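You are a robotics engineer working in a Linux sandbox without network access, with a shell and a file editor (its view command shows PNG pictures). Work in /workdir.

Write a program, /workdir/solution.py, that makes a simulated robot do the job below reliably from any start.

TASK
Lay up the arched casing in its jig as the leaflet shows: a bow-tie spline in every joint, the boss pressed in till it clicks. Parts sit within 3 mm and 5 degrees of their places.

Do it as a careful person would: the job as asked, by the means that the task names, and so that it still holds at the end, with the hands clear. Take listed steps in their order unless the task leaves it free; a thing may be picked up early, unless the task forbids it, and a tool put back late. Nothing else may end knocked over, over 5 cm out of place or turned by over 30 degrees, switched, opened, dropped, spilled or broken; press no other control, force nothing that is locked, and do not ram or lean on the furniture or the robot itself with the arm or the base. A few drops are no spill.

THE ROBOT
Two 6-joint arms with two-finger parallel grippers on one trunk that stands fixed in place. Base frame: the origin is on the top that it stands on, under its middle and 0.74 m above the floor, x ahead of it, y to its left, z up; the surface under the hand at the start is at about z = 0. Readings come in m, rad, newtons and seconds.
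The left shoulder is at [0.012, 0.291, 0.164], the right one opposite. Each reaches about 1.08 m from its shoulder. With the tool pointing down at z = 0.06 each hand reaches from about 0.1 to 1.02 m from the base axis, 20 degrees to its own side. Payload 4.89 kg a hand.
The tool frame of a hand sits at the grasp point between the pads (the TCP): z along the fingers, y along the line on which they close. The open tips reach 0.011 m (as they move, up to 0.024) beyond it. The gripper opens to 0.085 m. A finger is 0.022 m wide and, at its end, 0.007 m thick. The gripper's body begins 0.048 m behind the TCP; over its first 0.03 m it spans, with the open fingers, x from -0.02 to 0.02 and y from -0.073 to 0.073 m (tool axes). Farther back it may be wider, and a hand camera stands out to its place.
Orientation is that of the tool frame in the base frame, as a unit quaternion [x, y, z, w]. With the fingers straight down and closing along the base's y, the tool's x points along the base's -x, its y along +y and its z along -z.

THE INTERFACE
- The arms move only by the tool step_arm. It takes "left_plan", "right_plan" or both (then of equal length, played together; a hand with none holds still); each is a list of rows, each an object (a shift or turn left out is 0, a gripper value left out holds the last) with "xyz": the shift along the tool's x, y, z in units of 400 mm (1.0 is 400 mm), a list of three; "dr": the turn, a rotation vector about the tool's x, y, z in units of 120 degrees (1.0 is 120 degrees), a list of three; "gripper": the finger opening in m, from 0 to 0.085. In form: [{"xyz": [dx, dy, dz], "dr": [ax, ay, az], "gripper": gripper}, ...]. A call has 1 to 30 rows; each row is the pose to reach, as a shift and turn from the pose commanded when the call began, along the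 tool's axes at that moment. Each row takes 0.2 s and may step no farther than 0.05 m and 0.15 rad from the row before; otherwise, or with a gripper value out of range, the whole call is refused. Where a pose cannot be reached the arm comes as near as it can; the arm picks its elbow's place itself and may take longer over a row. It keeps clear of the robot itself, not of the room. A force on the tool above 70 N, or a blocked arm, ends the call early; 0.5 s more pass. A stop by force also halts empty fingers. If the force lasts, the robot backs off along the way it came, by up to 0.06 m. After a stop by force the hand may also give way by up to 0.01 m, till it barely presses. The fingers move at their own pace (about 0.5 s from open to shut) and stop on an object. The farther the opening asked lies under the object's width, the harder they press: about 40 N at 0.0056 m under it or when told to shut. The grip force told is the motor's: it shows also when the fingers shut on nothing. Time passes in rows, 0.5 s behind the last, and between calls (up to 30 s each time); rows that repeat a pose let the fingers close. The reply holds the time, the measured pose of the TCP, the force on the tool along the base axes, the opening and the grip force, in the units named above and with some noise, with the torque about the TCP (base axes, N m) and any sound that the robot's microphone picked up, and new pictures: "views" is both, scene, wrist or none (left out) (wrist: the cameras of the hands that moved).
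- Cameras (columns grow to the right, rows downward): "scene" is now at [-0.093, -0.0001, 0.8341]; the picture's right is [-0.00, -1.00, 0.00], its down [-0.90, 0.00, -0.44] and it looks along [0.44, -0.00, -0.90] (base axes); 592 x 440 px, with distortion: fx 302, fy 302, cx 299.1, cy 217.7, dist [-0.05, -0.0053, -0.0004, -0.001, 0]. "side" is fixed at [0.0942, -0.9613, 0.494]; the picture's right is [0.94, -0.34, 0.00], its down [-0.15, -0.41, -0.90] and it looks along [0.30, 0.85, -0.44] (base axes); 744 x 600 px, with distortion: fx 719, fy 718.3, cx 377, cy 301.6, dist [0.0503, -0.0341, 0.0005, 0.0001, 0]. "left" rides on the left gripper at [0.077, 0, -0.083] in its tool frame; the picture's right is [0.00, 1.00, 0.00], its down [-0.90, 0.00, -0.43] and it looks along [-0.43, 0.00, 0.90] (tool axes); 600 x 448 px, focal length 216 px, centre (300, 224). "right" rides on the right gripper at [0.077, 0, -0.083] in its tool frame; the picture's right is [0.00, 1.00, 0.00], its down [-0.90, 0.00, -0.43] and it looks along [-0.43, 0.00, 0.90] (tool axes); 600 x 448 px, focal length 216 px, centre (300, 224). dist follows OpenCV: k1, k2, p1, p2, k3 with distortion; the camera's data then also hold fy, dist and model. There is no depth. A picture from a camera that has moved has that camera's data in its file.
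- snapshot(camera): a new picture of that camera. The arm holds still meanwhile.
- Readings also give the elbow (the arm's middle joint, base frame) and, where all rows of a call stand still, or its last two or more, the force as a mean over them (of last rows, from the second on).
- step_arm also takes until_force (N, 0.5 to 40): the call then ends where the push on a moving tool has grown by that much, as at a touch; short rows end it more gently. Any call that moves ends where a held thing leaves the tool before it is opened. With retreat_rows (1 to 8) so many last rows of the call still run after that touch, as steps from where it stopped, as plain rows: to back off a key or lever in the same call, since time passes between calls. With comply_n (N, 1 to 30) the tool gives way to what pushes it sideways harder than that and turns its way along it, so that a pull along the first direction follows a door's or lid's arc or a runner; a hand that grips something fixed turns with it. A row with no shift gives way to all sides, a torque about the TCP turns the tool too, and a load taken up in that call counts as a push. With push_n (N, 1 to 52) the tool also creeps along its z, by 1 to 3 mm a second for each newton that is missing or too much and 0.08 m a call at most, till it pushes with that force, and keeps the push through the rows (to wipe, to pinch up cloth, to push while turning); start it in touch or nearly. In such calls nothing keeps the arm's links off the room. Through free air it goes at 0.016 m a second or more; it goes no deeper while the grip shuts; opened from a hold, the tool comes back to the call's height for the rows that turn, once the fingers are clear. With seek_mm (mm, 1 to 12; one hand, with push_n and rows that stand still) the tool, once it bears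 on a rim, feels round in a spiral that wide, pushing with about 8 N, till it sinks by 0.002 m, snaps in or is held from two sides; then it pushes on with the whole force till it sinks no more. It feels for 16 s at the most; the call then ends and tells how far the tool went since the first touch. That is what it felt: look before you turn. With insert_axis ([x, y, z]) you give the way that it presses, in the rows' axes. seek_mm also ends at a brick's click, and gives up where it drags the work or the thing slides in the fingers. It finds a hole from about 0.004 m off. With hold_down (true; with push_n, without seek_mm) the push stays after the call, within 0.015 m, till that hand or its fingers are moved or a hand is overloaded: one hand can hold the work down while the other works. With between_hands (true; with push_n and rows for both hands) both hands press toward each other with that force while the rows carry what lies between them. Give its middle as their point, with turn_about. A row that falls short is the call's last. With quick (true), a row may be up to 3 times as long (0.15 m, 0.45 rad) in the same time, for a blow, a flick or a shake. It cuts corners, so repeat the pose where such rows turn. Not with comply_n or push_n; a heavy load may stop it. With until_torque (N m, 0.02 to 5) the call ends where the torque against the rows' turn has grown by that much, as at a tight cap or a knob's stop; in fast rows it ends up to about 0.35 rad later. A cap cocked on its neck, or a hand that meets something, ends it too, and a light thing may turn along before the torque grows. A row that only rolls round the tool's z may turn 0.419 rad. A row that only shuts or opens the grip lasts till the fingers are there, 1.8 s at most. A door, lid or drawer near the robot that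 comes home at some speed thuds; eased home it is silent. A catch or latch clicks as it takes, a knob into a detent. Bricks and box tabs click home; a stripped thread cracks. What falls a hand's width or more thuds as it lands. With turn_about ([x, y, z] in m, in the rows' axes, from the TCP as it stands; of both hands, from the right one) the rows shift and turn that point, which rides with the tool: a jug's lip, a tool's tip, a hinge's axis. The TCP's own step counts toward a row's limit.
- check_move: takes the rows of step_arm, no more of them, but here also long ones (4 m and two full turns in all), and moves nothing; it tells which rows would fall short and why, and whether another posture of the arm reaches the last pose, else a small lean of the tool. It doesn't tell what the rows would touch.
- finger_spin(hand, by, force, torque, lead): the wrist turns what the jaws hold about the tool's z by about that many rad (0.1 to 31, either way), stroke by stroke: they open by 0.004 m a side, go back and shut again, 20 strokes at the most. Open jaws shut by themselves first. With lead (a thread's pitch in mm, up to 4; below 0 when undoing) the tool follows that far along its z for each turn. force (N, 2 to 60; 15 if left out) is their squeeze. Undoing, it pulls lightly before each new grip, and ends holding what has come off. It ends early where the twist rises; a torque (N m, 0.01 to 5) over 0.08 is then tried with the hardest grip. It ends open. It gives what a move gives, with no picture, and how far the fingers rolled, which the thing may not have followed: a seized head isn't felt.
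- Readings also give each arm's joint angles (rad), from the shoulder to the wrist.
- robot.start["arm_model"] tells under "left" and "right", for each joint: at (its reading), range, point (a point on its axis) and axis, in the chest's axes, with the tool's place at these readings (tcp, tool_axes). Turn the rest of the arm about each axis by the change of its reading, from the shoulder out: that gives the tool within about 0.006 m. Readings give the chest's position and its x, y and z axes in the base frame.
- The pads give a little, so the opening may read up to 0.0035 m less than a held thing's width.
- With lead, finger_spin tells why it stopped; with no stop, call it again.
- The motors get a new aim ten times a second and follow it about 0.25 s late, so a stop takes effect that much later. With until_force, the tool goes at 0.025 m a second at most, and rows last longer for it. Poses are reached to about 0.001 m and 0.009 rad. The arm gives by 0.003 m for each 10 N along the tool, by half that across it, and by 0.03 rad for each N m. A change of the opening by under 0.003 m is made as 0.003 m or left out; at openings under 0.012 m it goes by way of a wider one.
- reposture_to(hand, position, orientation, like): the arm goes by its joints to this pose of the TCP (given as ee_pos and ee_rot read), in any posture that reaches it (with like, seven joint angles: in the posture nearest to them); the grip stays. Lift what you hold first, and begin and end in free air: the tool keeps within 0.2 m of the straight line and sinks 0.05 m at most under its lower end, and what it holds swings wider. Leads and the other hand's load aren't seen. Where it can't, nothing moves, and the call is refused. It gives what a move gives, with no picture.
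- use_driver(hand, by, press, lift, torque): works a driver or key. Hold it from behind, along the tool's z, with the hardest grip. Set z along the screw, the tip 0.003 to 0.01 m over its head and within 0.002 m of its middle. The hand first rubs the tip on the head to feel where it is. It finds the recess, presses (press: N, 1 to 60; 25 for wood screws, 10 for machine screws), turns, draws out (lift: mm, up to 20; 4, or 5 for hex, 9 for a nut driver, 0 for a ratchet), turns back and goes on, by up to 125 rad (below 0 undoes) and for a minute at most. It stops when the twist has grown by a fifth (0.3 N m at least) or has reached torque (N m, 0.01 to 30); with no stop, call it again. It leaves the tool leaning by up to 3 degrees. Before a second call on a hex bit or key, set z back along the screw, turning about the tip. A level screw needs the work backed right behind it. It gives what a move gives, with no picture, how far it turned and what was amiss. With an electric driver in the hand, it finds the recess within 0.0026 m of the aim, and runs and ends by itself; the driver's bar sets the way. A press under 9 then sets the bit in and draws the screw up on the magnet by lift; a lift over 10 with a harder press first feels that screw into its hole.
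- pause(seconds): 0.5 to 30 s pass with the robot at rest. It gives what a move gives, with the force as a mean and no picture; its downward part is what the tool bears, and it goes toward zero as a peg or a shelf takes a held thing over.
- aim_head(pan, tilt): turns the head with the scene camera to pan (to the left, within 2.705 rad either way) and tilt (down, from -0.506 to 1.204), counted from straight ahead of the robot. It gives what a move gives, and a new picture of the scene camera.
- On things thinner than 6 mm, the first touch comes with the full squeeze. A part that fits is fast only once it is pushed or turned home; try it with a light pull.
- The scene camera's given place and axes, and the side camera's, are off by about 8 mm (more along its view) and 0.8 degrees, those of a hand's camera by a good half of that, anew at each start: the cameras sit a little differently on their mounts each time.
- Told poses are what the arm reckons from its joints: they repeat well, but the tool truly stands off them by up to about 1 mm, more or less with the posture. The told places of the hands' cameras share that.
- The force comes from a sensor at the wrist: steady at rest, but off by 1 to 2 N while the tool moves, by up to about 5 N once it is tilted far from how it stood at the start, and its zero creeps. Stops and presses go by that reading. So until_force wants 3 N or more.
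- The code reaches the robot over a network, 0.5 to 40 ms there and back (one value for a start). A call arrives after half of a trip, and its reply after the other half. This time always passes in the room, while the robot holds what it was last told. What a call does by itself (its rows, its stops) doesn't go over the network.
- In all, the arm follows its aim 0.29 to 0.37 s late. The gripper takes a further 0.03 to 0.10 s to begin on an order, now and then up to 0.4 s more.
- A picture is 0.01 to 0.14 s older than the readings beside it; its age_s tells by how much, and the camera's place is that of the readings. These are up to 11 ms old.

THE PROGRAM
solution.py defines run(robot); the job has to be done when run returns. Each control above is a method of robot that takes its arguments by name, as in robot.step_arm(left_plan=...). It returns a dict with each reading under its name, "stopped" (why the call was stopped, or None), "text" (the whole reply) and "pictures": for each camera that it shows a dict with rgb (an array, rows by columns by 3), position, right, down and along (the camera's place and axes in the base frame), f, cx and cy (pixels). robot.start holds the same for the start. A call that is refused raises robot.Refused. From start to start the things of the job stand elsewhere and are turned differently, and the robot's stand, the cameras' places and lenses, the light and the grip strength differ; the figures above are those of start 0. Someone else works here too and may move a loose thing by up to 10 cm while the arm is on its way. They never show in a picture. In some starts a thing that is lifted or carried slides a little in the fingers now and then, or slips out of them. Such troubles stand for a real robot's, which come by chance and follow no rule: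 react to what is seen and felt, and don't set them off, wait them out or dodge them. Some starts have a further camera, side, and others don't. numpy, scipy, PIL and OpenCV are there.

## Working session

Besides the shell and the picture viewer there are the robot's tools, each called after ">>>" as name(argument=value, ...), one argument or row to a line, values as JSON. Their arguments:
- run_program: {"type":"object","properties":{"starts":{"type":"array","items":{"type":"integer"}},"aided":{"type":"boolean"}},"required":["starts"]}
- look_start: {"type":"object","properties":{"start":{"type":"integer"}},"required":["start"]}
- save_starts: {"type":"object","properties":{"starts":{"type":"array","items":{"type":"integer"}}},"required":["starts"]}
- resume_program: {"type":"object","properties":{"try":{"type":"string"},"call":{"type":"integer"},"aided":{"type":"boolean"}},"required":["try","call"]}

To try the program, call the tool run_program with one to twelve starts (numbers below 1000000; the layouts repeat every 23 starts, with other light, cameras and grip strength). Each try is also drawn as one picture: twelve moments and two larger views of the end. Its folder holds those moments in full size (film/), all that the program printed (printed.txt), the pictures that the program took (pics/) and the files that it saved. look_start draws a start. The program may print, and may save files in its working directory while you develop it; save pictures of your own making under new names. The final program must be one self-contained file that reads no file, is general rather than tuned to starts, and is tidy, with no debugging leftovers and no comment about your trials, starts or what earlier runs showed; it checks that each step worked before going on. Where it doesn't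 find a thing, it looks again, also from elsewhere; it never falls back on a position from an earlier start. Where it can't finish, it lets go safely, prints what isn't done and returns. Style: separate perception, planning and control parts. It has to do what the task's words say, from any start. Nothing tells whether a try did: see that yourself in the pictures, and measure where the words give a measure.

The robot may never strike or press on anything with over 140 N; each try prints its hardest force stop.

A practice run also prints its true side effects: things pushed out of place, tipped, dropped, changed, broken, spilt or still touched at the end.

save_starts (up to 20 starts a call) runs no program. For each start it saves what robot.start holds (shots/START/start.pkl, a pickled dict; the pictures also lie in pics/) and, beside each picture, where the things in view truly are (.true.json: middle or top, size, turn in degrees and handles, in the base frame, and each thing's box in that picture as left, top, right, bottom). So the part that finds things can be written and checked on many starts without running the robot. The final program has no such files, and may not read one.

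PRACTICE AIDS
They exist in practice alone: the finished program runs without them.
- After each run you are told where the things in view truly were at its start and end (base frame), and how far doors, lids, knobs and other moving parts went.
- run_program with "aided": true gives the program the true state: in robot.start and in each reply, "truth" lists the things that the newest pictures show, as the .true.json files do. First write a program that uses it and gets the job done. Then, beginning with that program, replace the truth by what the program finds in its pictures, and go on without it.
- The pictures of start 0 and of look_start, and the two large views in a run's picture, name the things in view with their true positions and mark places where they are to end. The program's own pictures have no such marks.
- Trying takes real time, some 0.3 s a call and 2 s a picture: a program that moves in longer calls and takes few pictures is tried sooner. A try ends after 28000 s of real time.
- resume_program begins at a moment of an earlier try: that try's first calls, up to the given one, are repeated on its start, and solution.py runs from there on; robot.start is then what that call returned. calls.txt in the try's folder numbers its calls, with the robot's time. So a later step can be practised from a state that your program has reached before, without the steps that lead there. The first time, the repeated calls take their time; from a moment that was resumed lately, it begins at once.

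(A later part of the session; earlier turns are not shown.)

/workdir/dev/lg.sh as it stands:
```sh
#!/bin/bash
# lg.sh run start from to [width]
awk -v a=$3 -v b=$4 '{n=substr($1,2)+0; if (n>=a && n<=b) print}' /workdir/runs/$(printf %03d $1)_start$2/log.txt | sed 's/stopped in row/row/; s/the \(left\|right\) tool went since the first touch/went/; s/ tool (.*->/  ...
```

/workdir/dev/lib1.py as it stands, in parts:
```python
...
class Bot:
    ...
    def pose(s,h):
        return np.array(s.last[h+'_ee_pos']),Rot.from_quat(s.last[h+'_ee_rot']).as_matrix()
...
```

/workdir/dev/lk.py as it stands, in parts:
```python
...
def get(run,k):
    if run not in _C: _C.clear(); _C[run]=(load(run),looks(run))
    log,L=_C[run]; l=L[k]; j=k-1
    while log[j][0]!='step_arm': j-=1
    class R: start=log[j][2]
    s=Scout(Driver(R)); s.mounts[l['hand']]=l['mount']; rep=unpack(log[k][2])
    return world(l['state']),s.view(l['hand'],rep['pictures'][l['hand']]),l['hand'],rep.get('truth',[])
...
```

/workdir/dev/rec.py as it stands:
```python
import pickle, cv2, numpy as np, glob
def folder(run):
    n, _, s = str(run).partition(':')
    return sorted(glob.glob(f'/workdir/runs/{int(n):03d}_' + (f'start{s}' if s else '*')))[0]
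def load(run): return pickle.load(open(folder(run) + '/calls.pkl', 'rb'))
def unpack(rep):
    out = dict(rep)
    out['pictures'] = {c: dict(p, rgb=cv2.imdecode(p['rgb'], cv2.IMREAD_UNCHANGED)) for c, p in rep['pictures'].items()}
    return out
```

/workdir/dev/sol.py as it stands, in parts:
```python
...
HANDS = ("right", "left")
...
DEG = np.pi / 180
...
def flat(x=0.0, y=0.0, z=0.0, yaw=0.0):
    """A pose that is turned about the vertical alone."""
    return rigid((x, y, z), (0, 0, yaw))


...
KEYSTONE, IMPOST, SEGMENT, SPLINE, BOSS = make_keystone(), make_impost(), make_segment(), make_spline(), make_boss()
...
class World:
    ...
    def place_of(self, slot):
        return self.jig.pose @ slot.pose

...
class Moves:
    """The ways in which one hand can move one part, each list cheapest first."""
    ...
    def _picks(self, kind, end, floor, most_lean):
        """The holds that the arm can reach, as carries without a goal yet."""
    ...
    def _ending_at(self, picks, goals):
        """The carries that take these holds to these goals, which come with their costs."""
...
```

>>> run_program(
  starts=[37,42,40,44,25,28,29,32,45,23],
  aided=false,
)

```text
start 37: the program ran to its end; ended at 649 s after 390 calls; force stops 0; side effects: none; picture: runs/014_start37/film.png
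truly, at the start (base frame, m): tapered keystone middle [0.103, -0.068, 0.015], turned 68.0 degrees; reeded impost block middle [0.206, -0.351, 0.011], turned 79.0 degrees; reeded impost block middle [0.612, -0.386, 0.011], turned 45.0 degrees; curved casing segment middle [0.518, 0.475, 0.011], turned 149.0 degrees; curved casing segment middle [0.217, 0.42, 0.011], turned -180.0 degrees; curved casing segment middle [0.422, 0.358, 0.011], turned -8.0 degrees; curved casing segment middle [0.243, 0.58, 0.011], turned 18.0 degrees; bow-tie spline middle [0.105, -0.195, 0.012], turned 93.0 degrees; bow-tie spline middle [0.255, -0.15, 0.012], turned -90.0 degrees; bow-tie spline middle [0.458, -0.204, 0.012], turned 143.0 degrees; bow-tie spline middle [0.519, -0.158, 0.012], turned 23.0 degrees; bow-tie spline middle [0.284, -0.321, 0.012], turned 102.0 degrees; bow-tie spline middle [0.417, -0.28, 0.012], turned 54.0 degrees; round walnut boss middle [0.372, -0.399, 0.01], turned 136.0 degrees; leaflet middle [0.619, 0.104, 0.133], turned -93.0 degrees
truly, at the end (base frame, m): tapered keystone middle [0.422, 0.07, 0.033], turned -90.0 degrees; reeded impost block middle [0.231, 0.224, 0.029], turned -90.0 degrees; reeded impost block middle [0.232, -0.084, 0.029], turned -90.0 degrees; curved casing segment middle [0.387, -0.004, 0.029], turned -119.0 degrees; curved casing segment middle [0.387, 0.144, 0.029], turned -61.0 degrees; curved casing segment middle [0.308, -0.071, 0.029], turned -160.0 degrees; curved casing segment middle [0.308, 0.211, 0.029], turned -20.0 degrees; bow-tie spline middle [0.356, -0.047, 0.042], turned -50.0 degrees; bow-tie spline middle [0.408, 0.094, 0.042], turned 9.0 degrees; bow-tie spline middle [0.408, 0.046, 0.042],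 turned -10.0 degrees; bow-tie spline middle [0.256, -0.084, 0.042], turned -90.0 degrees; bow-tie spline middle [0.356, 0.187, 0.042], turned 49.0 degrees; bow-tie spline middle [0.256, 0.224, 0.042], turned 90.0 degrees; round walnut boss middle [0.445, 0.07, 0.05], turned 38.0 degrees
The casing is laid up, and the boss is home.
390 calls 776 s real 40 s cpu #56 a part is not where it was; #318 slip; #326 a part is not where it was

start 42: the program ran to its end; ended at 515 s after 324 calls; force stops 0; side effects: none; picture: runs/014_start42/film.png
truly, at the start (base frame, m): tapered keystone middle [0.358, -0.349, 0.015], turned -20.0 degrees; reeded impost block middle [0.163, -0.549, 0.011], turned 113.0 degrees; reeded impost block middle [0.555, -0.425, 0.011], turned 1.0 degrees; curved casing segment middle [0.149, 0.064, 0.011], turned 102.0 degrees; curved casing segment middle [0.286, 0.355, 0.011], turned 68.0 degrees; curved casing segment middle [0.556, 0.308, 0.011], turned -122.0 degrees; curved casing segment middle [0.419, 0.438, 0.011], turned -80.0 degrees; bow-tie spline middle [0.204, -0.431, 0.012], turned 13.0 degrees; bow-tie spline middle [0.197, -0.281, 0.012], turned 13.0 degrees; bow-tie spline middle [0.464, -0.426, 0.012], turned 148.0 degrees; bow-tie spline middle [0.338, -0.544, 0.012], turned -79.0 degrees; bow-tie spline middle [0.172, -0.152, 0.012], turned -152.0 degrees; bow-tie spline middle [0.309, -0.454, 0.012], turned -2.0 degrees; round walnut boss middle [-0.003, -0.316, 0.01], turned -175.0 degrees; leaflet middle [0.61, -0.067, 0.133], turned -90.0 degrees; glued panel middle [0.4, -0.88, 0.07], turned 0.0 degrees
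truly, at the end (base frame, m): tapered keystone middle [0.422, -0.03, 0.033], turned -90.0 degrees; reeded impost block middle [0.231, 0.124, 0.029], turned -90.0 degrees; reeded impost block middle [0.232, -0.184, 0.029], turned -90.0 degrees; curved casing segment middle [0.387, 0.043, 0.029], turned -61.0 degrees; curved casing segment middle [0.308, -0.171, 0.029], turned -160.0 degrees; curved casing segment middle [0.307, 0.111, 0.029], turned -20.0 degrees; curved casing segment middle [0.387, -0.104, 0.029], turned -119.0 degrees; bow-tie spline middle [0.356, -0.147, 0.042], turned 131.0 degrees; bow-tie spline middle [0.256, -0.184, 0.042], turned -90.0 degrees; bow-tie spline middle [0.408, -0.054, 0.042], turned -10.0 degrees; bow-tie spline middle [0.255, 0.124, 0.042], turned -90.0 degrees; bow-tie spline middle [0.408, -0.006, 0.042], turned -171.0 degrees; bow-tie spline middle [0.356, 0.087, 0.042], turned 49.0 degrees; round walnut boss middle [0.445, -0.03, 0.05], turned 141.0 degrees
The casing is laid up, and the boss is home.
324 calls 653 s real 32 s cpu #66 the fingers did not shut on the part; #276 there is no room for the fingers

start 40: the program ran to its end; ended at 572 s after 332 calls; force stops 0; side effects: none; picture: runs/014_start40/film.png
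truly, at the start (base frame, m): tapered keystone middle [0.351, -0.272, 0.015], turned 112.0 degrees; reeded impost block middle [0.351, -0.419, 0.011], turned 55.0 degrees; reeded impost block middle [0.553, -0.307, 0.011], turned -143.0 degrees; curved casing segment middle [0.113, 0.286, 0.011], turned -141.0 degrees; curved casing segment middle [0.216, 0.467, 0.011], turned 144.0 degrees; curved casing segment middle [0.322, 0.316, 0.011], turned 177.0 degrees; curved casing segment middle [0.398, 0.461, 0.011], turned 143.0 degrees; bow-tie spline middle [0.354, -0.353, 0.012], turned 81.0 degrees; bow-tie spline middle [0.475, -0.487, 0.012], turned 120.0 degrees; bow-tie spline middle [0.106, -0.253, 0.012], turned -180.0 degrees; bow-tie spline middle [0.206, -0.414, 0.012], turned 160.0 degrees; bow-tie spline middle [0.12, -0.146, 0.012], turned -124.0 degrees; bow-tie spline middle [0.447, -0.351, 0.012], turned 32.0 degrees; round walnut boss middle [0.057, -0.28, 0.01], turned -159.0 degrees; leaflet middle [0.625, 0.005, 0.133], turned -87.0 degrees
truly, at the end (base frame, m): tapered keystone middle [0.422, 0.019, 0.033], turned -90.0 degrees; reeded impost block middle [0.232, 0.174, 0.029], turned -90.0 degrees; reeded impost block middle [0.232, -0.134, 0.029], turned -90.0 degrees; curved casing segment middle [0.387, 0.094, 0.029], turned -61.0 degrees; curved casing segment middle [0.308, 0.161, 0.029], turned -20.0 degrees; curved casing segment middle [0.307, -0.121, 0.029], turned -160.0 degrees; curved casing segment middle [0.386, -0.055, 0.029], turned -120.0 degrees; bow-tie spline middle [0.355, -0.098, 0.042], turned -50.0 degrees; bow-tie spline middle [0.256, 0.175, 0.042], turned 90.0 degrees; bow-tie spline middle [0.356, 0.137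, 0.042], turned -130.0 degrees; bow-tie spline middle [0.408, 0.044, 0.042], turned -171.0 degrees; bow-tie spline middle [0.256, -0.134, 0.042], turned 90.0 degrees; bow-tie spline middle [0.408, -0.006, 0.042], turned -9.0 degrees; round walnut boss middle [0.445, 0.019, 0.05], turned 103.0 degrees
The casing is laid up, and the boss is home.
332 calls 770 s real 30 s cpu

start 44: the program ran to its end; ended at 634 s after 366 calls; force stops 0; side effects: none; picture: runs/014_start44/film.png
truly, at the start (base frame, m): tapered keystone middle [0.604, -0.362, 0.015], turned 165.0 degrees; reeded impost block middle [0.453, -0.508, 0.011], turned -173.0 degrees; reeded impost block middle [0.449, -0.402, 0.011], turned -120.0 degrees; curved casing segment middle [0.122, 0.147, 0.011], turned -97.0 degrees; curved casing segment middle [0.2, 0.358, 0.011], turned -130.0 degrees; curved casing segment middle [0.514, 0.266, 0.011], turned -166.0 degrees; curved casing segment middle [0.424, 0.428, 0.011], turned 82.0 degrees; bow-tie spline middle [0.29, -0.34, 0.012], turned -24.0 degrees; bow-tie spline middle [0.183, -0.467, 0.012], turned 120.0 degrees; bow-tie spline middle [0.366, -0.333, 0.012], turned 57.0 degrees; bow-tie spline middle [0.392, -0.572, 0.012], turned -76.0 degrees; bow-tie spline middle [0.137, -0.563, 0.012], turned 6.0 degrees; bow-tie spline middle [0.431, -0.325, 0.012], turned 115.0 degrees; round walnut boss middle [0.378, -0.473, 0.01], turned 174.0 degrees; glued panel middle [0.4, -0.88, 0.07], turned 0.0 degrees; leaflet middle [0.605, -0.054, 0.133], turned -93.0 degrees
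truly, at the end (base frame, m): tapered keystone middle [0.422, -0.03, 0.033], turned -90.0 degrees; reeded impost block middle [0.231, 0.124, 0.029], turned -90.0 degrees; reeded impost block middle [0.232, -0.184, 0.029], turned -90.0 degrees; curved casing segment middle [0.308, -0.171, 0.029], turned -160.0 degrees; curved casing segment middle [0.387, 0.044, 0.029], turned -60.0 degrees; curved casing segment middle [0.387, -0.103, 0.029], turned -119.0 degrees; curved casing segment middle [0.307, 0.111, 0.029], turned -20.0 degrees; bow-tie spline middle [0.256, 0.125, 0.042], turned -90.0 degrees; bow-tie spline middle [0.355, 0.087, 0.042], turned 50.0 degrees; bow-tie spline middle [0.357, -0.147, 0.042], turned -50.0 degrees; bow-tie spline middle [0.408, -0.054, 0.042], turned 171.0 degrees; bow-tie spline middle [0.408, -0.006, 0.042], turned 9.0 degrees; bow-tie spline middle [0.256, -0.184, 0.042], turned -90.0 degrees; round walnut boss middle [0.445, -0.03, 0.05], turned 73.0 degrees
The casing is laid up, and the boss is home.
366 calls 799 s real 36 s cpu #154 the hand cannot get there; #157 the hand cannot get there

start 25: the program ran to its end; ended at 604 s after 346 calls; force stops 0; side effects: none; picture: runs/014_start25/film.png
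truly, at the start (base frame, m): tapered keystone middle [0.37, -0.366, 0.015], turned 174.0 degrees; reeded impost block middle [0.235, -0.228, 0.011], turned -164.0 degrees; reeded impost block middle [0.502, -0.221, 0.011], turned 51.0 degrees; curved casing segment middle [0.095, 0.203, 0.011], turned 56.0 degrees; curved casing segment middle [0.192, 0.45, 0.011], turned -86.0 degrees; curved casing segment middle [0.385, 0.375, 0.011], turned -3.0 degrees; curved casing segment middle [0.416, 0.568, 0.011], turned 72.0 degrees; bow-tie spline middle [0.223, -0.47, 0.012], turned -54.0 degrees; bow-tie spline middle [0.391, -0.196, 0.012], turned 79.0 degrees; bow-tie spline middle [0.151, -0.284, 0.012], turned -23.0 degrees; bow-tie spline middle [0.394, -0.286, 0.012], turned -38.0 degrees; bow-tie spline middle [0.114, -0.104, 0.012], turned -1.0 degrees; bow-tie spline middle [0.587, -0.28, 0.012], turned 99.0 degrees; round walnut boss middle [0.163, -0.02, 0.01], turned 32.0 degrees; leaflet middle [0.61, 0.091, 0.133], turned -89.0 degrees
truly, at the end (base frame, m): tapered keystone middle [0.422, 0.07, 0.033], turned -91.0 degrees; reeded impost block middle [0.231, 0.224, 0.029], turned -90.0 degrees; reeded impost block middle [0.233, -0.084, 0.029], turned -90.0 degrees; curved casing segment middle [0.308, -0.071, 0.029], turned -160.0 degrees; curved casing segment middle [0.387, 0.145, 0.029], turned -60.0 degrees; curved casing segment middle [0.387, -0.003, 0.029], turned -119.0 degrees; curved casing segment middle [0.307, 0.212, 0.029], turned -20.0 degrees; bow-tie spline middle [0.408, 0.095, 0.042], turned 9.0 degrees; bow-tie spline middle [0.257, -0.084, 0.042], turned -91.0 degrees; bow-tie spline middle [0.256, 0.224, 0.042], turned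 -90.0 degrees; bow-tie spline middle [0.408, 0.046, 0.042], turned 171.0 degrees; bow-tie spline middle [0.356, -0.047, 0.042], turned -49.0 degrees; bow-tie spline middle [0.356, 0.188, 0.042], turned 50.0 degrees; round walnut boss middle [0.445, 0.07, 0.05], turned -73.0 degrees
The casing is laid up, and the boss is home.
346 calls 783 s real 32 s cpu #277 slip

start 28: the program ran to its end; ended at 585 s after 345 calls; force stops 0; side effects: none; picture: runs/014_start28/film.png
truly, at the start (base frame, m): tapered keystone middle [0.474, -0.372, 0.015], turned 31.0 degrees; reeded impost block middle [0.12, -0.287, 0.011], turned -153.0 degrees; reeded impost block middle [0.211, -0.477, 0.011], turned -1.0 degrees; curved casing segment middle [0.333, 0.236, 0.011], turned -56.0 degrees; curved casing segment middle [0.19, 0.384, 0.011], turned -87.0 degrees; curved casing segment middle [0.561, 0.283, 0.011], turned 22.0 degrees; curved casing segment middle [0.393, 0.46, 0.011], turned -172.0 degrees; bow-tie spline middle [0.316, -0.27, 0.012], turned -50.0 degrees; bow-tie spline middle [0.216, -0.563, 0.012], turned 159.0 degrees; bow-tie spline middle [0.254, -0.282, 0.012], turned -17.0 degrees; bow-tie spline middle [0.357, -0.373, 0.012], turned 170.0 degrees; bow-tie spline middle [0.101, -0.13, 0.012], turned -144.0 degrees; bow-tie spline middle [0.486, -0.276, 0.012], turned 79.0 degrees; round walnut boss middle [0.442, -0.579, 0.01], turned -66.0 degrees; leaflet middle [0.62, -0.027, 0.133], turned -89.0 degrees
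truly, at the end (base frame, m): tapered keystone middle [0.422, -0.029, 0.033], turned -90.0 degrees; reeded impost block middle [0.232, -0.184, 0.029], turned -90.0 degrees; reeded impost block middle [0.232, 0.124, 0.029], turned -90.0 degrees; curved casing segment middle [0.308, -0.171, 0.029], turned -160.0 degrees; curved casing segment middle [0.387, 0.044, 0.029], turned -61.0 degrees; curved casing segment middle [0.308, 0.111, 0.029], turned -20.0 degrees; curved casing segment middle [0.387, -0.103, 0.029], turned -119.0 degrees; bow-tie spline middle [0.256, 0.123, 0.042], turned -90.0 degrees; bow-tie spline middle [0.408, -0.006, 0.042], turned 9.0 degrees; bow-tie spline middle [0.356, 0.087, 0.042], turned -130.0 degrees; bow-tie spline middle [0.408, -0.054, 0.042], turned -9.0 degrees; bow-tie spline middle [0.357, -0.147, 0.042], turned 130.0 degrees; bow-tie spline middle [0.256, -0.184, 0.042], turned -90.0 degrees; round walnut boss middle [0.445, -0.029, 0.05], turned -158.0 degrees
The casing is laid up, and the boss is home.
345 calls 786 s real 33 s cpu #158 the fingers met something; #161 the hand cannot get there

start 29: the program ran to its end; ended at 891 s after 571 calls; force stops 0; side effects: none; picture: runs/014_start29/film.png
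truly, at the start (base frame, m): tapered keystone middle [0.411, -0.235, 0.015], turned -65.0 degrees; reeded impost block middle [0.409, -0.339, 0.011], turned -80.0 degrees; reeded impost block middle [0.604, -0.297, 0.011], turned 97.0 degrees; curved casing segment middle [0.102, 0.247, 0.011], turned -5.0 degrees; curved casing segment middle [0.211, 0.376, 0.011], turned 63.0 degrees; curved casing segment middle [0.473, 0.347, 0.011], turned 1.0 degrees; curved casing segment middle [0.349, 0.447, 0.011], turned 164.0 degrees; bow-tie spline middle [0.105, 0.009, 0.012], turned 162.0 degrees; bow-tie spline middle [0.184, -0.318, 0.012], turned -95.0 degrees; bow-tie spline middle [0.157, -0.152, 0.012], turned 144.0 degrees; bow-tie spline middle [0.374, -0.474, 0.012], turned -168.0 degrees; bow-tie spline middle [0.27, -0.159, 0.012], turned -1.0 degrees; bow-tie spline middle [0.325, -0.429, 0.012], turned 12.0 degrees; round walnut boss middle [0.536, -0.29, 0.01], turned 153.0 degrees; leaflet middle [0.621, 0.015, 0.133], turned -93.0 degrees
truly, at the end (base frame, m): tapered keystone middle [0.422, 0.07, 0.033], turned -90.0 degrees; reeded impost block middle [0.232, 0.224, 0.029], turned -90.0 degrees; reeded impost block middle [0.233, -0.084, 0.029], turned -90.0 degrees; curved casing segment middle [0.387, -0.003, 0.029], turned -119.0 degrees; curved casing segment middle [0.387, 0.143, 0.029], turned -61.0 degrees; curved casing segment middle [0.309, -0.071, 0.029], turned -160.0 degrees; curved casing segment middle [0.308, 0.211, 0.029], turned -20.0 degrees; bow-tie spline middle [0.346, -0.24, 0.012], turned 70.0 degrees; bow-tie spline middle [0.356, 0.187, 0.042], turned -130.0 degrees; bow-tie spline middle [0.257, -0.084, 0.042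], turned -90.0 degrees; bow-tie spline middle [0.408, 0.046, 0.042], turned 171.0 degrees; bow-tie spline middle [0.257, 0.224, 0.042], turned 90.0 degrees; bow-tie spline middle [0.357, -0.047, 0.042], turned -49.0 degrees; round walnut boss middle [0.536, -0.29, 0.01], turned 153.0 degrees
Stopped: at the top left spline, no way to it was found.
Not done: top left spline, boss.
571 calls 1078 s real 84 s cpu #161 the hand cannot get there; #164 the hand cannot get there

start 32: the program ran to its end; ended at 532 s after 314 calls; force stops 0; side effects: none; picture: runs/014_start32/film.png
truly, at the start (base frame, m): tapered keystone middle [0.479, -0.235, 0.015], turned 75.0 degrees; reeded impost block middle [0.003, -0.26, 0.011], turned 164.0 degrees; reeded impost block middle [0.465, -0.372, 0.011], turned 69.0 degrees; curved casing segment middle [0.192, 0.373, 0.011], turned 70.0 degrees; curved casing segment middle [0.259, 0.5, 0.011], turned 173.0 degrees; curved casing segment middle [0.374, 0.333, 0.011], turned -1.0 degrees; curved casing segment middle [0.423, 0.526, 0.011], turned -99.0 degrees; bow-tie spline middle [0.151, 0.033, 0.012], turned 160.0 degrees; bow-tie spline middle [0.182, -0.208, 0.012], turned 148.0 degrees; bow-tie spline middle [0.09, -0.062, 0.012], turned -169.0 degrees; bow-tie spline middle [0.245, -0.292, 0.012], turned -118.0 degrees; bow-tie spline middle [0.103, -0.266, 0.012], turned 128.0 degrees; bow-tie spline middle [0.273, -0.22, 0.012], turned 51.0 degrees; round walnut boss middle [0.344, -0.261, 0.01], turned 95.0 degrees; leaflet middle [0.607, 0.058, 0.133], turned -89.0 degrees
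truly, at the end (base frame, m): tapered keystone middle [0.422, 0.07, 0.033], turned -90.0 degrees; reeded impost block middle [0.232, 0.224, 0.029], turned -90.0 degrees; reeded impost block middle [0.231, -0.084, 0.029], turned -90.0 degrees; curved casing segment middle [0.387, 0.143, 0.029], turned -61.0 degrees; curved casing segment middle [0.308, 0.21, 0.029], turned -20.0 degrees; curved casing segment middle [0.308, -0.071, 0.029], turned -160.0 degrees; curved casing segment middle [0.387, -0.004, 0.029], turned -119.0 degrees; bow-tie spline middle [0.256, -0.084, 0.042], turned -89.0 degrees; bow-tie spline middle [0.408, 0.045, 0.042], turned -9.0 degrees; bow-tie spline middle [0.408, 0.094, 0.042], turned 9.0 degrees; bow-tie spline middle [0.256, 0.223, 0.042], turned -90.0 degrees; bow-tie spline middle [0.356, 0.187, 0.042], turned 49.0 degrees; bow-tie spline middle [0.356, -0.047, 0.042], turned -50.0 degrees; round walnut boss middle [0.445, 0.07, 0.05], turned 49.0 degrees
The casing is laid up, and the boss is home.
314 calls 746 s real 32 s cpu

start 45: the program ran to its end; ended at 775 s after 432 calls; force stops 0; side effects: none; picture: runs/014_start45/film.png
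truly, at the start (base frame, m): tapered keystone middle [0.5, -0.176, 0.015], turned 61.0 degrees; reeded impost block middle [0.029, -0.299, 0.011], turned 60.0 degrees; reeded impost block middle [0.303, -0.373, 0.011], turned 105.0 degrees; curved casing segment middle [0.225, 0.417, 0.011], turned -89.0 degrees; curved casing segment middle [0.101, 0.606, 0.011], turned -160.0 degrees; curved casing segment middle [0.499, 0.399, 0.011], turned -17.0 degrees; curved casing segment middle [0.462, 0.553, 0.011], turned -91.0 degrees; bow-tie spline middle [-0.008, -0.164, 0.012], turned -34.0 degrees; bow-tie spline middle [0.077, 0.083, 0.012], turned -47.0 degrees; bow-tie spline middle [0.227, -0.165, 0.012], turned -72.0 degrees; bow-tie spline middle [0.099, -0.244, 0.012], turned -18.0 degrees; bow-tie spline middle [0.275, -0.285, 0.012], turned 121.0 degrees; bow-tie spline middle [0.295, -0.205, 0.012], turned 30.0 degrees; round walnut boss middle [0.407, -0.295, 0.01], turned -169.0 degrees; leaflet middle [0.58, 0.124, 0.133], turned -88.0 degrees
truly, at the end (base frame, m): tapered keystone middle [0.372, 0.119, 0.033], turned -90.0 degrees; reeded impost block middle [0.181, 0.274, 0.029], turned -90.0 degrees; reeded impost block middle [0.182, -0.034, 0.029], turned -90.0 degrees; curved casing segment middle [0.337, 0.193, 0.029], turned -61.0 degrees; curved casing segment middle [0.257, 0.261, 0.029], turned -20.0 degrees; curved casing segment middle [0.337, 0.046, 0.029], turned -119.0 degrees; curved casing segment middle [0.258, -0.021, 0.029], turned -160.0 degrees; bow-tie spline middle [0.205, 0.274, 0.042], turned -90.0 degrees; bow-tie spline middle [0.305, 0.237, 0.042], turned -130.0 degrees; bow-tie spline middle [0.206, -0.034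, 0.042], turned 90.0 degrees; bow-tie spline middle [0.358, 0.095, 0.042], turned 170.0 degrees; bow-tie spline middle [0.306, 0.002, 0.042], turned 131.0 degrees; bow-tie spline middle [0.358, 0.144, 0.042], turned -170.0 degrees; round walnut boss middle [0.395, 0.119, 0.05], turned 93.0 degrees
The casing is laid up, and the boss is home.
432 calls 1017 s real 48 s cpu #87 the part cannot be made out in the fingers; #171 slip; #258 slip; #348 slip; #359 slip

start 23: the program ran to its end; ended at 648 s after 376 calls; force stops 0; side effects: none; picture: runs/014_start23/film.png
truly, at the start (base frame, m): tapered keystone middle [0.394, -0.335, 0.015], turned -139.0 degrees; reeded impost block middle [0.351, -0.441, 0.011], turned 156.0 degrees; reeded impost block middle [0.162, -0.324, 0.011], turned 111.0 degrees; curved casing segment middle [0.345, 0.271, 0.011], turned 92.0 degrees; curved casing segment middle [0.471, 0.465, 0.011], turned -11.0 degrees; curved casing segment middle [0.471, 0.293, 0.011], turned 173.0 degrees; curved casing segment middle [0.192, 0.336, 0.011], turned -93.0 degrees; bow-tie spline middle [0.143, -0.252, 0.012], turned 169.0 degrees; bow-tie spline middle [0.272, -0.307, 0.012], turned -74.0 degrees; bow-tie spline middle [0.476, -0.314, 0.012], turned -161.0 degrees; bow-tie spline middle [0.212, -0.44, 0.012], turned -169.0 degrees; bow-tie spline middle [0.45, -0.45, 0.012], turned 144.0 degrees; bow-tie spline middle [0.522, -0.493, 0.012], turned 175.0 degrees; round walnut boss middle [0.404, -0.531, 0.01], turned 137.0 degrees; leaflet middle [0.632, -0.045, 0.133], turned -89.0 degrees; glued panel middle [0.4, -0.88, 0.07], turned 0.0 degrees
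truly, at the end (base frame, m): tapered keystone middle [0.422, -0.03, 0.033], turned -90.0 degrees; reeded impost block middle [0.232, -0.184, 0.029], turned -90.0 degrees; reeded impost block middle [0.232, 0.124, 0.029], turned -90.0 degrees; curved casing segment middle [0.308, -0.171, 0.029], turned -160.0 degrees; curved casing segment middle [0.309, 0.111, 0.029], turned -20.0 degrees; curved casing segment middle [0.387, -0.104, 0.029], turned -119.0 degrees; curved casing segment middle [0.388, 0.043, 0.029], turned -61.0 degrees; bow-tie spline middle [0.257, 0.124, 0.042], turned 90.0 degrees; bow-tie spline middle [0.357, 0.087, 0.042], turned -131.0 degrees; bow-tie spline middle [0.256, -0.184, 0.042], turned 90.0 degrees; bow-tie spline middle [0.408, -0.006, 0.042], turned -171.0 degrees; bow-tie spline middle [0.357, -0.147, 0.042], turned -50.0 degrees; bow-tie spline middle [0.408, -0.055, 0.042], turned 171.0 degrees; round walnut boss middle [0.445, -0.03, 0.05], turned 38.0 degrees
The casing is laid up, and the boss is home.
376 calls 801 s real 34 s cpu #229 slip; #314 the part has shifted too far in the fingers
```

```bash
cd /workdir/dev && grep -n "== top left" ../runs/014_start29/log.txt; grep -E "SHIFT|DRAG|SEAT spline|==.*spline" ../runs/014_start29/log.txt | cut -c1-170 | head -30; tail -12 ../runs/014_start29/log.txt | cut -c1-170
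```

```text
104:#282 == top left spline t=497.2
#164 DRAG segment (209.2,377.1,-0.0 yaw63.4 tilt0.0) right w0 cost 4.1 lean 0 -> (333.4,401.4,-0.0 yaw63.4 tilt0.0)
#192 == bottom right spline t=356.0
#192 SEAT spline (157.8,-152.0,-0.0 yaw144.2 tilt0.0) right w0.036 cost 0.0 lean 0 -> (257.5,-83.7,30.0 yaw-90.0 tilt0.0)
#213 == middle right spline t=390.0
#213 SEAT spline (325.8,-428.6,-0.0 yaw11.7 tilt0.0) right w0.036 cost 0.0 lean 0 -> (357.5,-46.8,30.0 yaw-49.5 tilt0.0)
#229 == top right spline t=411.9
#229 SEAT spline (374.1,-474.0,-0.0 yaw12.2 tilt0.0) right w0.036 cost 0.0 lean 0 -> (409.6,46.2,30.0 yaw-9.0 tilt0.0)
#245 == bottom left spline t=433.8
#245 SEAT spline (270.5,-158.8,-0.0 yaw-1.3 tilt0.0) right w0.0166 cost 1.0 lean 0 -> (257.5,224.3,30.0 yaw90.0 tilt0.0)
#261 == middle left spline t=454.1
#261 SEAT spline (185.2,-318.1,0.0 yaw85.1 tilt0.0) left w0.036 cost 0.4 lean 0 -> (357.5,187.4,30.0 yaw49.5 tilt0.0)
#282 == top left spline t=497.2
#282 SHIFT spline (106.2,9.5,0.0 yaw161.9 tilt0.0) left w0.036 cost 4.6 lean 20 -> (326.9,-220.3,0.0 yaw161.9 tilt0.0)
#296 SHIFT spline (326.9,-219.8,0.0 yaw161.3 tilt0.0) left w0.036 cost 0.4 lean 0 -> (356.9,-230.3,0.0 yaw161.3 tilt0.0)
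#310 SHIFT spline (357.6,-230.2,0.0 yaw161.3 tilt0.0) left w0.036 cost 0.4 lean 0 -> (316.9,-220.3,0.0 yaw161.3 tilt0.0)
#324 SHIFT spline (317.0,-219.5,0.0 yaw161.5 tilt0.0) left w0.036 cost 0.4 lean 0 -> (346.9,-230.3,0.0 yaw161.5 tilt0.0)
#338 SHIFT spline (347.3,-229.6,0.0 yaw161.4 tilt0.0) left w0.036 cost 0.3 lean 0 -> (316.9,-220.3,0.0 yaw161.4 tilt0.0)
#353 SHIFT spline (317.3,-221.0,0.0 yaw161.0 tilt0.0) left w0.036 cost 0.5 lean 0 -> (346.9,-230.3,0.0 yaw131.0 tilt0.0)
#367 SHIFT spline (346.0,-231.4,0.0 yaw130.9 tilt0.0) left w0.036 cost 0.3 lean 0 -> (316.9,-220.3,0.0 yaw130.9 tilt0.0)
#381 SHIFT spline (316.2,-220.9,0.0 yaw130.8 tilt0.0) left w0.036 cost 0.3 lean 0 -> (346.9,-220.3,0.0 yaw130.8 tilt0.0)
#395 SHIFT spline (346.2,-220.4,0.0 yaw130.8 tilt0.0) left w0.036 cost 0.4 lean 0 -> (376.9,-220.3,0.0 yaw130.8 tilt0.0)
#409 SHIFT spline (376.1,-221.0,0.0 yaw131.0 tilt0.0) left w0.036 cost 0.5 lean 0 -> (346.9,-230.3,0.0 yaw101.0 tilt0.0)
#423 SHIFT spline (345.9,-231.2,-0.0 yaw101.1 tilt0.0) left w0.036 cost 0.3 lean 0 -> (316.9,-220.3,0.0 yaw101.1 tilt0.0)
#438 SHIFT spline (318.0,-220.0,0.0 yaw101.2 tilt0.0) left w0.036 cost 0.4 lean 0 -> (346.9,-230.3,0.0 yaw101.2 tilt0.0)
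#453 SHIFT spline (346.2,-230.5,-0.0 yaw101.1 tilt0.0) left w0.036 cost 0.5 lean 0 -> (376.9,-230.3,0.0 yaw101.1 tilt0.0)
#467 SHIFT spline (376.6,-230.9,-0.0 yaw100.8 tilt0.0) left w0.036 cost 0.5 lean 0 -> (346.9,-240.3,0.0 yaw100.8 tilt0.0)
#482 SHIFT spline (346.6,-240.7,0.0 yaw100.8 tilt0.0) left w0.036 cost 0.4 lean 0 -> (316.9,-220.3,0.0 yaw100.8 tilt0.0)
#496 SHIFT spline (317.4,-219.1,0.0 yaw101.0 tilt0.0) left w0.036 cost 0.5 lean 0 -> (346.9,-230.3,0.0 yaw71.0 tilt0.0)
#510 SHIFT spline (347.0,-231.1,0.0 yaw70.4 tilt0.0) left w0.036 cost 0.3 lean 0 -> (316.9,-220.3,0.0 yaw70.4 tilt0.0)
#524 SHIFT spline (318.0,-220.7,0.0 yaw70.1 tilt0.0) left w0.036 cost 0.4 lean 0 -> (346.9,-230.3,0.0 yaw70.1 tilt0.0)
#536     step_arm {'until_force': 5} ['stopped in row 3 (left hand): TOUCH'] [0.3468, -0.2301, 0.0252] [0.2, -0.9, 2.0] 0.0359
#539   look left 2 known, lacking [] strays 0
#539 SHIFT spline (346.4,-229.7,0.0 yaw70.1 tilt0.0) left w0.036 cost 0.5 lean 0 -> (376.9,-230.3,0.0 yaw70.1 tilt0.0)
#542   look left 2 known, lacking [] strays 0
#546   set down at (376.9,-230.3,0.0 yaw70.1 tilt0.0)
#550     step_arm {'until_force': 5} ['stopped in row 3 (left hand): TOUCH'] [0.3774, -0.2305, 0.0251] [0.1, -0.9, 2.0] 0.0359
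#553   look left 2 known, lacking [] strays 0
#553 SHIFT spline (376.4,-231.2,-0.0 yaw70.3 tilt0.0) left w0.036 cost 0.5 lean 0 -> (346.9,-240.3,0.0 yaw70.3 tilt0.0)
#557   look left 2 known, lacking [] strays 0
#561   set down at (346.9,-240.3,0.0 yaw70.3 tilt0.0)
#565     step_arm {'until_force': 5} ['stopped in row 3 (left hand): TOUCH'] [0.3466, -0.2404, 0.0261] [0.0, -0.6, 1.7] 0.0359
#568   look left 2 known, lacking [] strays 0
```

```bash
cd /workdir/dev && echo 42; ./lg.sh 14 42 58 75 170; ./lg.sh 14 42 268 290 170; echo 28; ./lg.sh 14 28 150 175 200; echo 45; ./lg.sh 14 45 76 100 170
```

```text
42
#60 look right 13 known, lacking [] strays 0
#66 look right 13 known, lacking [] strays 0
#66 SETBACK the fingers did not shut on the part
#66 SEAT impost (603.1,-373.0,-0.0 yaw9.8 tilt0.0) right w0.06 cost 0.0 lean 0 -> (231.5,-184.7,18.0 yaw-90.0 tilt0.0)
#70 look right 13 known, lacking [] strays 0
#271 look right 1 known, lacking ['spline'] strays 1
#271 FIND MISSING ['spline'] [ 0.1 -0.2 0. ]
#273 look right 2 known, lacking [] strays 0
#273 SEAT spline (164.2,-153.4,-0.0 yaw28.8 tilt0.0) right w0.0166 cost 3.0 lean 10 -> (407.7,-6.7,30.0 yaw9.0 tilt0.0)
#276 look right 2 known, lacking [] strays 0
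#276 SETBACK there is no room for the fingers
#276 SEAT spline (164.4,-153.8,-0.0 yaw27.1 tilt0.0) right w0.02 cost 6.0 lean 10 -> (407.7,-6.7,30.0 yaw9.0 tilt0.0)
#279 look right 2 known, lacking [] strays 0
#286 hold [ 0.5 -0.1 0.4]mm [0. 0. 0.1]deg
#286 goal [0.2 0.4 0.3]mm [-0.1 0. -0.1]deg
#289 insert True [0.4 1.4 0.7]mm [-0. -0.1 0.1]deg
28
#154 look right 8 known, lacking [] strays 0
#156 step_arm {'until_force': 8} ["right hand out of reach, approached as far as the arm can: row 2 (row 2: the arm would meet the robot's body; short by 0.005 m and 0.0 rad)"] [0.1928, 0.344, 0.036] 
#158 look right 8 known, lacking [] strays 0
#158 SETBACK the fingers met something
#158 SEAT segment (194.0,384.5,-0.0 yaw-86.4 tilt0.0) right w0.0525 cost 11.2 lean 30 -> (390.7,45.5,18.0 yaw-60.6 tilt0.0)
#161 check_move {} ["right hand would fall short: row 2 (row 2: the arm would meet the robot's body; short by 0.011 m and 0.0 rad; no clear posture reaches the last pose from here; it does with the to
#161 SETBACK the hand cannot get there
#161 DRAG segment (194.0,384.5,-0.0 yaw-86.4 tilt0.0) right w0 cost 6.0 lean 11 -> (314.0,341.1,-0.0 yaw-86.4 tilt0.0)
#164 look right 8 known, lacking [] strays 0
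#169 look right 8 known, lacking [] strays 0
#169 SEAT segment (308.6,343.4,-0.0 yaw-63.8 tilt0.0) right w0.0525 cost 0.0 lean 0 -> (390.7,45.5,18.0 yaw-60.6 tilt0.0)
#173 look right 8 known, lacking [] strays 0
45
#79 look left 12 known, lacking [] strays 0
#87 hold NONE
#87 SETBACK the part cannot be made out in the fingers
#87 set down at (400.0,-188.8,0.0 yaw60.3 tilt0.0)
#92 step_arm {'until_force': 5} ['row 2 (left hand): TOUCH'] [0.4082, -0.1743, 0.0531] [2.2, 1.0, 0.9] 0.048
#95 look left 12 known, lacking [] strays 0
#95 SEAT impost (404.8,-181.2,-0.0 yaw58.2 tilt0.0) right w0.06 cost 0.1 lean 0 -> (182.0,273.2,18.0 yaw-89.9 tilt0.0)
```

```bash
cd /workdir/dev && cat grab.py replay.py | head -70; ./lg.sh 14 29 0 40 170 | head -20; ./lg.sh 14 29 225 300 150
```

```text
"""Replay a run with its own code and store (call, hand, picture, mount, arms, world) for each look."""
import sys; sys.path.insert(0,'/workdir/dev')
from replay import *
import io
def state(w):
    return dict(table=w.table,jig=w.jig.pose.copy(),leaflet=w.leaflet.pose.copy(),slots=[None if s.part is None else s.part.pose.copy() for s in w.slots],
                loose=[(p.shape.name,p.pose.copy(),p.seen_from) for p in w.loose],upset=[s.name for s in w.upset],blue={k:list(v) for k,v in w.blue.items()},bare=w.bare.copy())
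if __name__=='__main__':
  for run in sys.argv[1:]:
    m=module(run); out=[]; f=m.Scout.look
    def g(s):
        st=state(s.world) ; k=m.FAKE.k+1
        out.append(dict(k=k,hand=s.hand,mount=s.mounts[s.hand].copy(),state=st)); return f(s)
    m.Scout.look=g; play(m,run)
    pickle.dump(out,open(f'/workdir/dev/data/looks_{run}.pkl','wb')); print(run,len(out))
"""Replay a recorded run through the code that made it (or the current one), collecting perception inputs."""
import sys, copy, types, glob, pickle
sys.path.insert(0, '/workdir/dev')
from rec import *
class End(BaseException): pass
class Fake:
    class Refused(Exception): pass
    def __init__(s, log, upto=None): s.log, s.k, s.start, s.upto = log, 0, unpack(log[0][2]), upto or len(log) - 1
    def __getattr__(s, name):
        def call(**kw):
            s.k += 1
            if s.k > s.upto or s.log[s.k][0] != name: print('replay ends at', s.k); raise End
            return unpack(s.log[s.k][2])
        return call
def module(run, current=False, dev=False):
    d = folder(run)
    src = open('/workdir/dev/sol.py' if current else d + '/solution.py').read()
    src = src.split('# ---------------------------------------------------------------- development')[0]
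    if dev: src += open('/workdir/src/90_dev.py').read()
    m = types.ModuleType('sol'); sys.modules['sol'] = m
    exec(compile(src, '/workdir/dev/sol.py' if current else d + '/solution.py', 'exec'), m.__dict__)
    if dev: m._ECHO[0] = True
    return m
def play(m, run, upto=None):
    f = Fake(load(run), upto); m.FAKE = f
    try: m.run(f)
    except End: pass
if __name__ == '__main__':
    play(module(sys.argv[1], 'cur' in sys.argv, True), sys.argv[1], int(sys.argv[2]) if sys.argv[2:] and sys.argv[2].isdigit() else None)
#17 calibrate n5 [1.3 2.3 0.9]mm [-0.2 -0. -0. ]deg jig (256.7,70.1,0.0 yaw-90.0 tilt0.0) support 0.74
#31 calibrate n5 [ 0.2 5.1 -8.3]mm [ 0.1 -0. -0. ]deg jig (257.5,70.3,0.0 yaw-90.0 tilt0.0) support 0.81
#31 calibrate n1 [-1. 2.6 0.7]mm [ 0.2 -0.3 -0.3]deg jig (257.5,70.3,0.0 yaw-90.0 tilt0.0) support 0.82
#34 look right 13 known, lacking ['spline'] strays 1
#37 look right 13 known, lacking ['spline'] strays 0
#40 look right 14 known, lacking [] strays 0
#40 == keystone t=100.2
#40 SEAT keystone (412.1,-235.8,-0.0 yaw-65.5 tilt0.0) right w0.079 cost 0.0 lean 0 -> (423.1,70.2,18.0 yaw-90.0 tilt0.0)
#226 insert True [ 0.4 0.2 -0.7]mm [ 0.1 0.2 -0.2]deg
#229 inspect middle right spline [-0. 0.2 -0. ]mm [ 0. -0. -0.1]deg True
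#229 == top right spline t=411.9
#229 SEAT spline (374.1,-474.0,-0.0 yaw12.2 tilt0.0) right w0.036 cost 0.0 lean 0 -> (409.6,46.2,30.0 yaw-9.0 tilt0.0)
#232 look right 5 known, lacking [] strays 0
#239 hold [ 0.3 -0. 0.2]mm [-0. -0. 0.1]deg
#239 goal [ 0.3 -0.3 0.4]mm [-0. 0. 0.1]deg
#242 insert True [ 0. -0.2 -0.1]mm [ 0.1 0. -0.2]deg
#245 inspect top right spline [-0.3 -0.5 -0. ]mm [ 0. -0. 0.]deg True
#245 == bottom left spline t=433.8
#245 SEAT spline (270.5,-158.8,-0.0 yaw-1.3 tilt0.0) right w0.0166 cost 1.0 lean 0 -> (257.5,224.3,30.0 yaw90.0 tilt0.0)
#248 look right 4 known, lacking [] strays 0
#255 hold [ 1. -0.1 0.5]mm [-0. -0. -0.]deg
#255 goal [ 0.5 -0.3 -0.1]mm [0. 0.1 0.1]deg
#258 insert True [-0.1 0.3 0.4]mm [0. 0. 0.1]deg
#261 inspect bottom left spline [0.4 0.2 0.1]mm [-0. 0. 0.]deg True
#261 == middle left spline t=454.1
#261 SEAT spline (185.2,-318.1,0.0 yaw85.1 tilt0.0) left w0.036 cost 0.4 lean 0 -> (357.5,187.4,30.0 yaw49.5 tilt0.0)
#269 look left 3 known, lacking [] strays 0
#276 hold [-0. 0.1 -0.1]mm [-0. 0. 0.]deg
#276 goal [-0.4 0.8 0.1]mm [-0. 0.1 0.1]deg
#279 insert True [-0.2 0.1 -0.1]mm [-0.1 0.1 -0. ]deg
#282 inspect middle left spline [-0.3 0.5 0. ]mm [-0. -0.1 0.2]deg True
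#282 == top left spline t=497.2
#282 SHIFT spline (106.2,9.5,0.0 yaw161.9 tilt0.0) left w0.036 cost 4.6 lean 20 -> (326.9,-220.3,0.0 yaw161.9 tilt0.0)
#285 look left 2 known, lacking [] strays 0
#289 set down at (326.9,-220.3,0.0 yaw161.9 tilt0.0)
#293 step_arm {'until_force': 5} ['row 3 (left hand): TOUCH'] [0.3332, -0.2223, 0.0279] [-0.2, -0.5, 1.7] 0.0359
#296 look left 2 known, lacking [] strays 0
#296 SHIFT spline (326.9,-219.8,0.0 yaw161.3 tilt0.0) left w0.036 cost 0.4 lean 0 -> (356.9,-230.3,0.0 yaw161.3 tilt0.0)
#299 look left 2 known, lacking [] strays 0
```

```bash
cd /workdir/dev && timeout 500 python grab.py 14:29 | tail -2 && timeout 200 python - <<'E'
from lk import *
w,v,h,t=get('14:29',299)
slot=[s for s in w.slots if not s.part][0]; part=[p for p in w.loose if p.shape is SPLINE][0]
print(slot.name,'leaflet',w.leaflet.pose[:3,3].round(4),np.degrees(np.arctan2(w.leaflet.pose[1,0],w.leaflet.pose[0,0])))
print([(x['name'],x['centre'],x['yaw']) for x in t if 'leaf' in x['name']])
for hand in HANDS:
    m=Moves(w,hand,part); place=w.place_of(slot)
    picks=m._picks('seat',place,place[2,3]+SPLINE.sunk+0.0025,40*DEG)
    print(hand,len(picks),[round(p.cost,1) for p in picks[:20]])
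    r=m._ending_at(picks,[(place@flat(yaw=t),0) for t in SPLINE.turns])
    print(len(r),[(round(c.cost,1),c.width,round(np.degrees(np.arccos(-c.hold[2,2])))) for c in r[:10]])
E
```

```text
Not done: top left spline, boss.
14:29 57
top left spline leaflet [0.5243 0.0208 0.    ] -93.0
[]
right 48 [np.float64(0.0), np.float64(0.0), np.float64(1.0), np.float64(1.0), np.float64(1.0), np.float64(1.0), np.float64(1.0), np.float64(1.0), np.float64(2.0), np.float64(2.0), np.float64(2.0), np.float64(2.0), np.float64(4.0), np.float64(4.0), np.float64(4.0), np.float64(4.0), np.float64(5.0), np.float64(5.0), np.float64(5.0), np.float64(5.0)]
4 [(np.float64(6.0), 0.02, 10), (np.float64(6.0), 0.02, 10), (np.float64(6.0), 0.02, 10), (np.float64(6.0), 0.02, 10)]
left 48 [np.float64(0.0), np.float64(0.0), np.float64(1.0), np.float64(1.0), np.float64(1.0), np.float64(1.0), np.float64(1.0), np.float64(1.0), np.float64(2.0), np.float64(2.0), np.float64(2.0), np.float64(2.0), np.float64(4.0), np.float64(4.0), np.float64(4.0), np.float64(4.0), np.float64(5.0), np.float64(5.0), np.float64(5.0), np.float64(5.0)]
4 [(np.float64(6.0), 0.02, 10), (np.float64(6.0), 0.02, 10), (np.float64(6.0), 0.02, 10), (np.float64(6.0), 0.02, 10)]
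```

```bash
cd /workdir && for d in runs/014_*; do echo -n "$d "; awk '/== top left/{f=1} /== boss/{f=0} f' $d/log.txt | grep -E "SEAT|insert|inspect" | tail -3 | sed 's/.*tilt0.0) \(right\|left\)/\1/; s/ -> .*//; s/^#[0-9]* *//' | tr '\n' '|' | cut -c1-200; echo; done; for d in runs/014_*; do echo -n "$d "; awk '/== boss/{f=1} f' $d/log.txt | grep -E "look|inspect" | awk '/look/{n++} /False/{b++} END{print n" looks", b+0" false"}'; done;  awk '/== boss/{f=1} f' runs/014_start23/log.txt | cut -c1-140 | tail -22
```

```text
runs/014_start23 left w0.0166 cost 2.0 lean 10|insert True [-0.2 -0.1 -0.3]mm [-0.2  0.2 -0.2]deg|inspect top left spline [-0.2 -0.1  0. ]mm [ 0.   0.  -0.2]deg True|

runs/014_start25 left w0.0166 cost 2.0 lean 10|insert True [-0.4  1.3  1.7]mm [-1.1 -1.3  0.1]deg|inspect top left spline [0.6 1.  1.5]mm [-0.9 -1.2 -0.3]deg True|

runs/014_start28 right w0.0166 cost 2.0 lean 10|insert True [ 0.3 -0.1 -0.2]mm [0.2 0.  0.1]deg|inspect top left spline [ 0.3  0.1 -0.2]mm [ 0.2  0.  -0. ]deg True|

runs/014_start29 
runs/014_start32 left w0.0166 cost 2.0 lean 10|insert True [-0.1 -0.2  0.3]mm [-0.  -0.1 -0.1]deg|inspect top left spline [ 0.2 -0.5 -0. ]mm [-0.1 -0.   0.1]deg True|

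runs/014_start37 right w0.0166 cost 2.0 lean 10|insert True [ 0.8 -0.1  1. ]mm [-0.   0.1 -0.2]deg|inspect top left spline [0.  0.3 0. ]mm [ 0.   0.  -0.1]deg True|

runs/014_start40 left w0.0166 cost 5.4 lean 10|insert True [ 0.   0.1 -0. ]mm [-0.1  0.2 -0.3]deg|inspect top left spline [ 0.   0.8 -0.1]mm [-0.1  0.   0.1]deg True|

runs/014_start42 right w0.02 cost 6.0 lean 10|insert True [0.4 1.4 0.7]mm [-0.  -0.1  0.1]deg|inspect top left spline [-0.2  1.  -0.1]mm [-0.1 -0.  -0. ]deg True|

runs/014_start44 right w0.0166 cost 2.0 lean 10|insert True [ 0.3 -0.   0.1]mm [ 0.  -0.1  0. ]deg|inspect top left spline [ 0.3  0.2 -0. ]mm [-0.  0.  0.]deg True|

runs/014_start45 left w0.0166 cost 2.0 lean 10|insert True [-1.1  1.3  0.2]mm [ 0.2 -1.5  0.1]deg|inspect top left spline [-0.4  0.3 -0. ]mm [-0.  -0.   0.7]deg True|

runs/014_start23 5 looks 1 false
runs/014_start25 4 looks 0 false
runs/014_start28 5 looks 1 false
runs/014_start29  looks 0 false
runs/014_start32 4 looks 0 false
runs/014_start37 4 looks 0 false
runs/014_start40 4 looks 0 false
runs/014_start42 4 looks 2 false
runs/014_start44 4 looks 0 false
runs/014_start45 5 looks 3 false
#352   goal [0.2 0.4 0.4]mm [-0.  -0.  -0.1]deg
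#355   insert True [ 0.   0.5 -1.2]mm [-0.1 -0.2  0. ]deg
#363     step_arm {'push_n': 35} ['heard: snap'] [0.4459, -0.03, 0.0831] [-5.6, -3.1, 34.1] 0.0
#367   look right 0 known, lacking [] strays 0
#367   inspect keystone [-0.2  0.2 -0.3]mm [ 0.3 -0.1  0.3]deg True
#367   inspect upper right segment [ 0.3 -0.1 -0.1]mm [ 0.   0.1 -0. ]deg True
#367   inspect upper left segment [ 0.1 -0.1 -0.5]mm [-0.2 -0.2 -0.1]deg True
#367   inspect top right spline [ 0.2 -0.3  0.1]mm [ 0.1  0.  -0.3]deg True
#367   inspect middle left spline [ 0.4 -0.3 -0. ]mm [-0.1 -0.1 -0.2]deg True
#367   inspect top left spline [-0.2 -0.2  0.1]mm [ 0.   0.  -0.4]deg True
#367   inspect boss [0.3 0.5 0.1]mm [-0. -0. -0.]deg True
#370   look right 0 known, lacking [] strays 0
#370   inspect right impost [-0.3 -0.3  0. ]mm [-0.1  0.1  0.1]deg True
#370   inspect lower right segment [-0.2 -0.1 -0.4]mm [-0.1  0.1  0. ]deg True
#370   inspect bottom right spline [-0.5  0.1  0.2]mm [ 0.   0.1 -0.5]deg True
#370   inspect middle right spline NONE False
#372   look right 0 known, lacking [] strays 0
#372   inspect left impost [0.7 0.4 0. ]mm [-0.1  0.   0. ]deg True
#372   inspect lower left segment [ 0.6 -0.  -0.9]mm [0.2 0.  0. ]deg True
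#372   inspect bottom left spline [-0.3 -0.1  0.1]mm [ 0.  0. -0.]deg True
#374   look right 0 known, lacking [] strays 0
#374   inspect middle right spline [ 0.6 -0.2  0.1]mm [-0.1  0.   0.4]deg True
```

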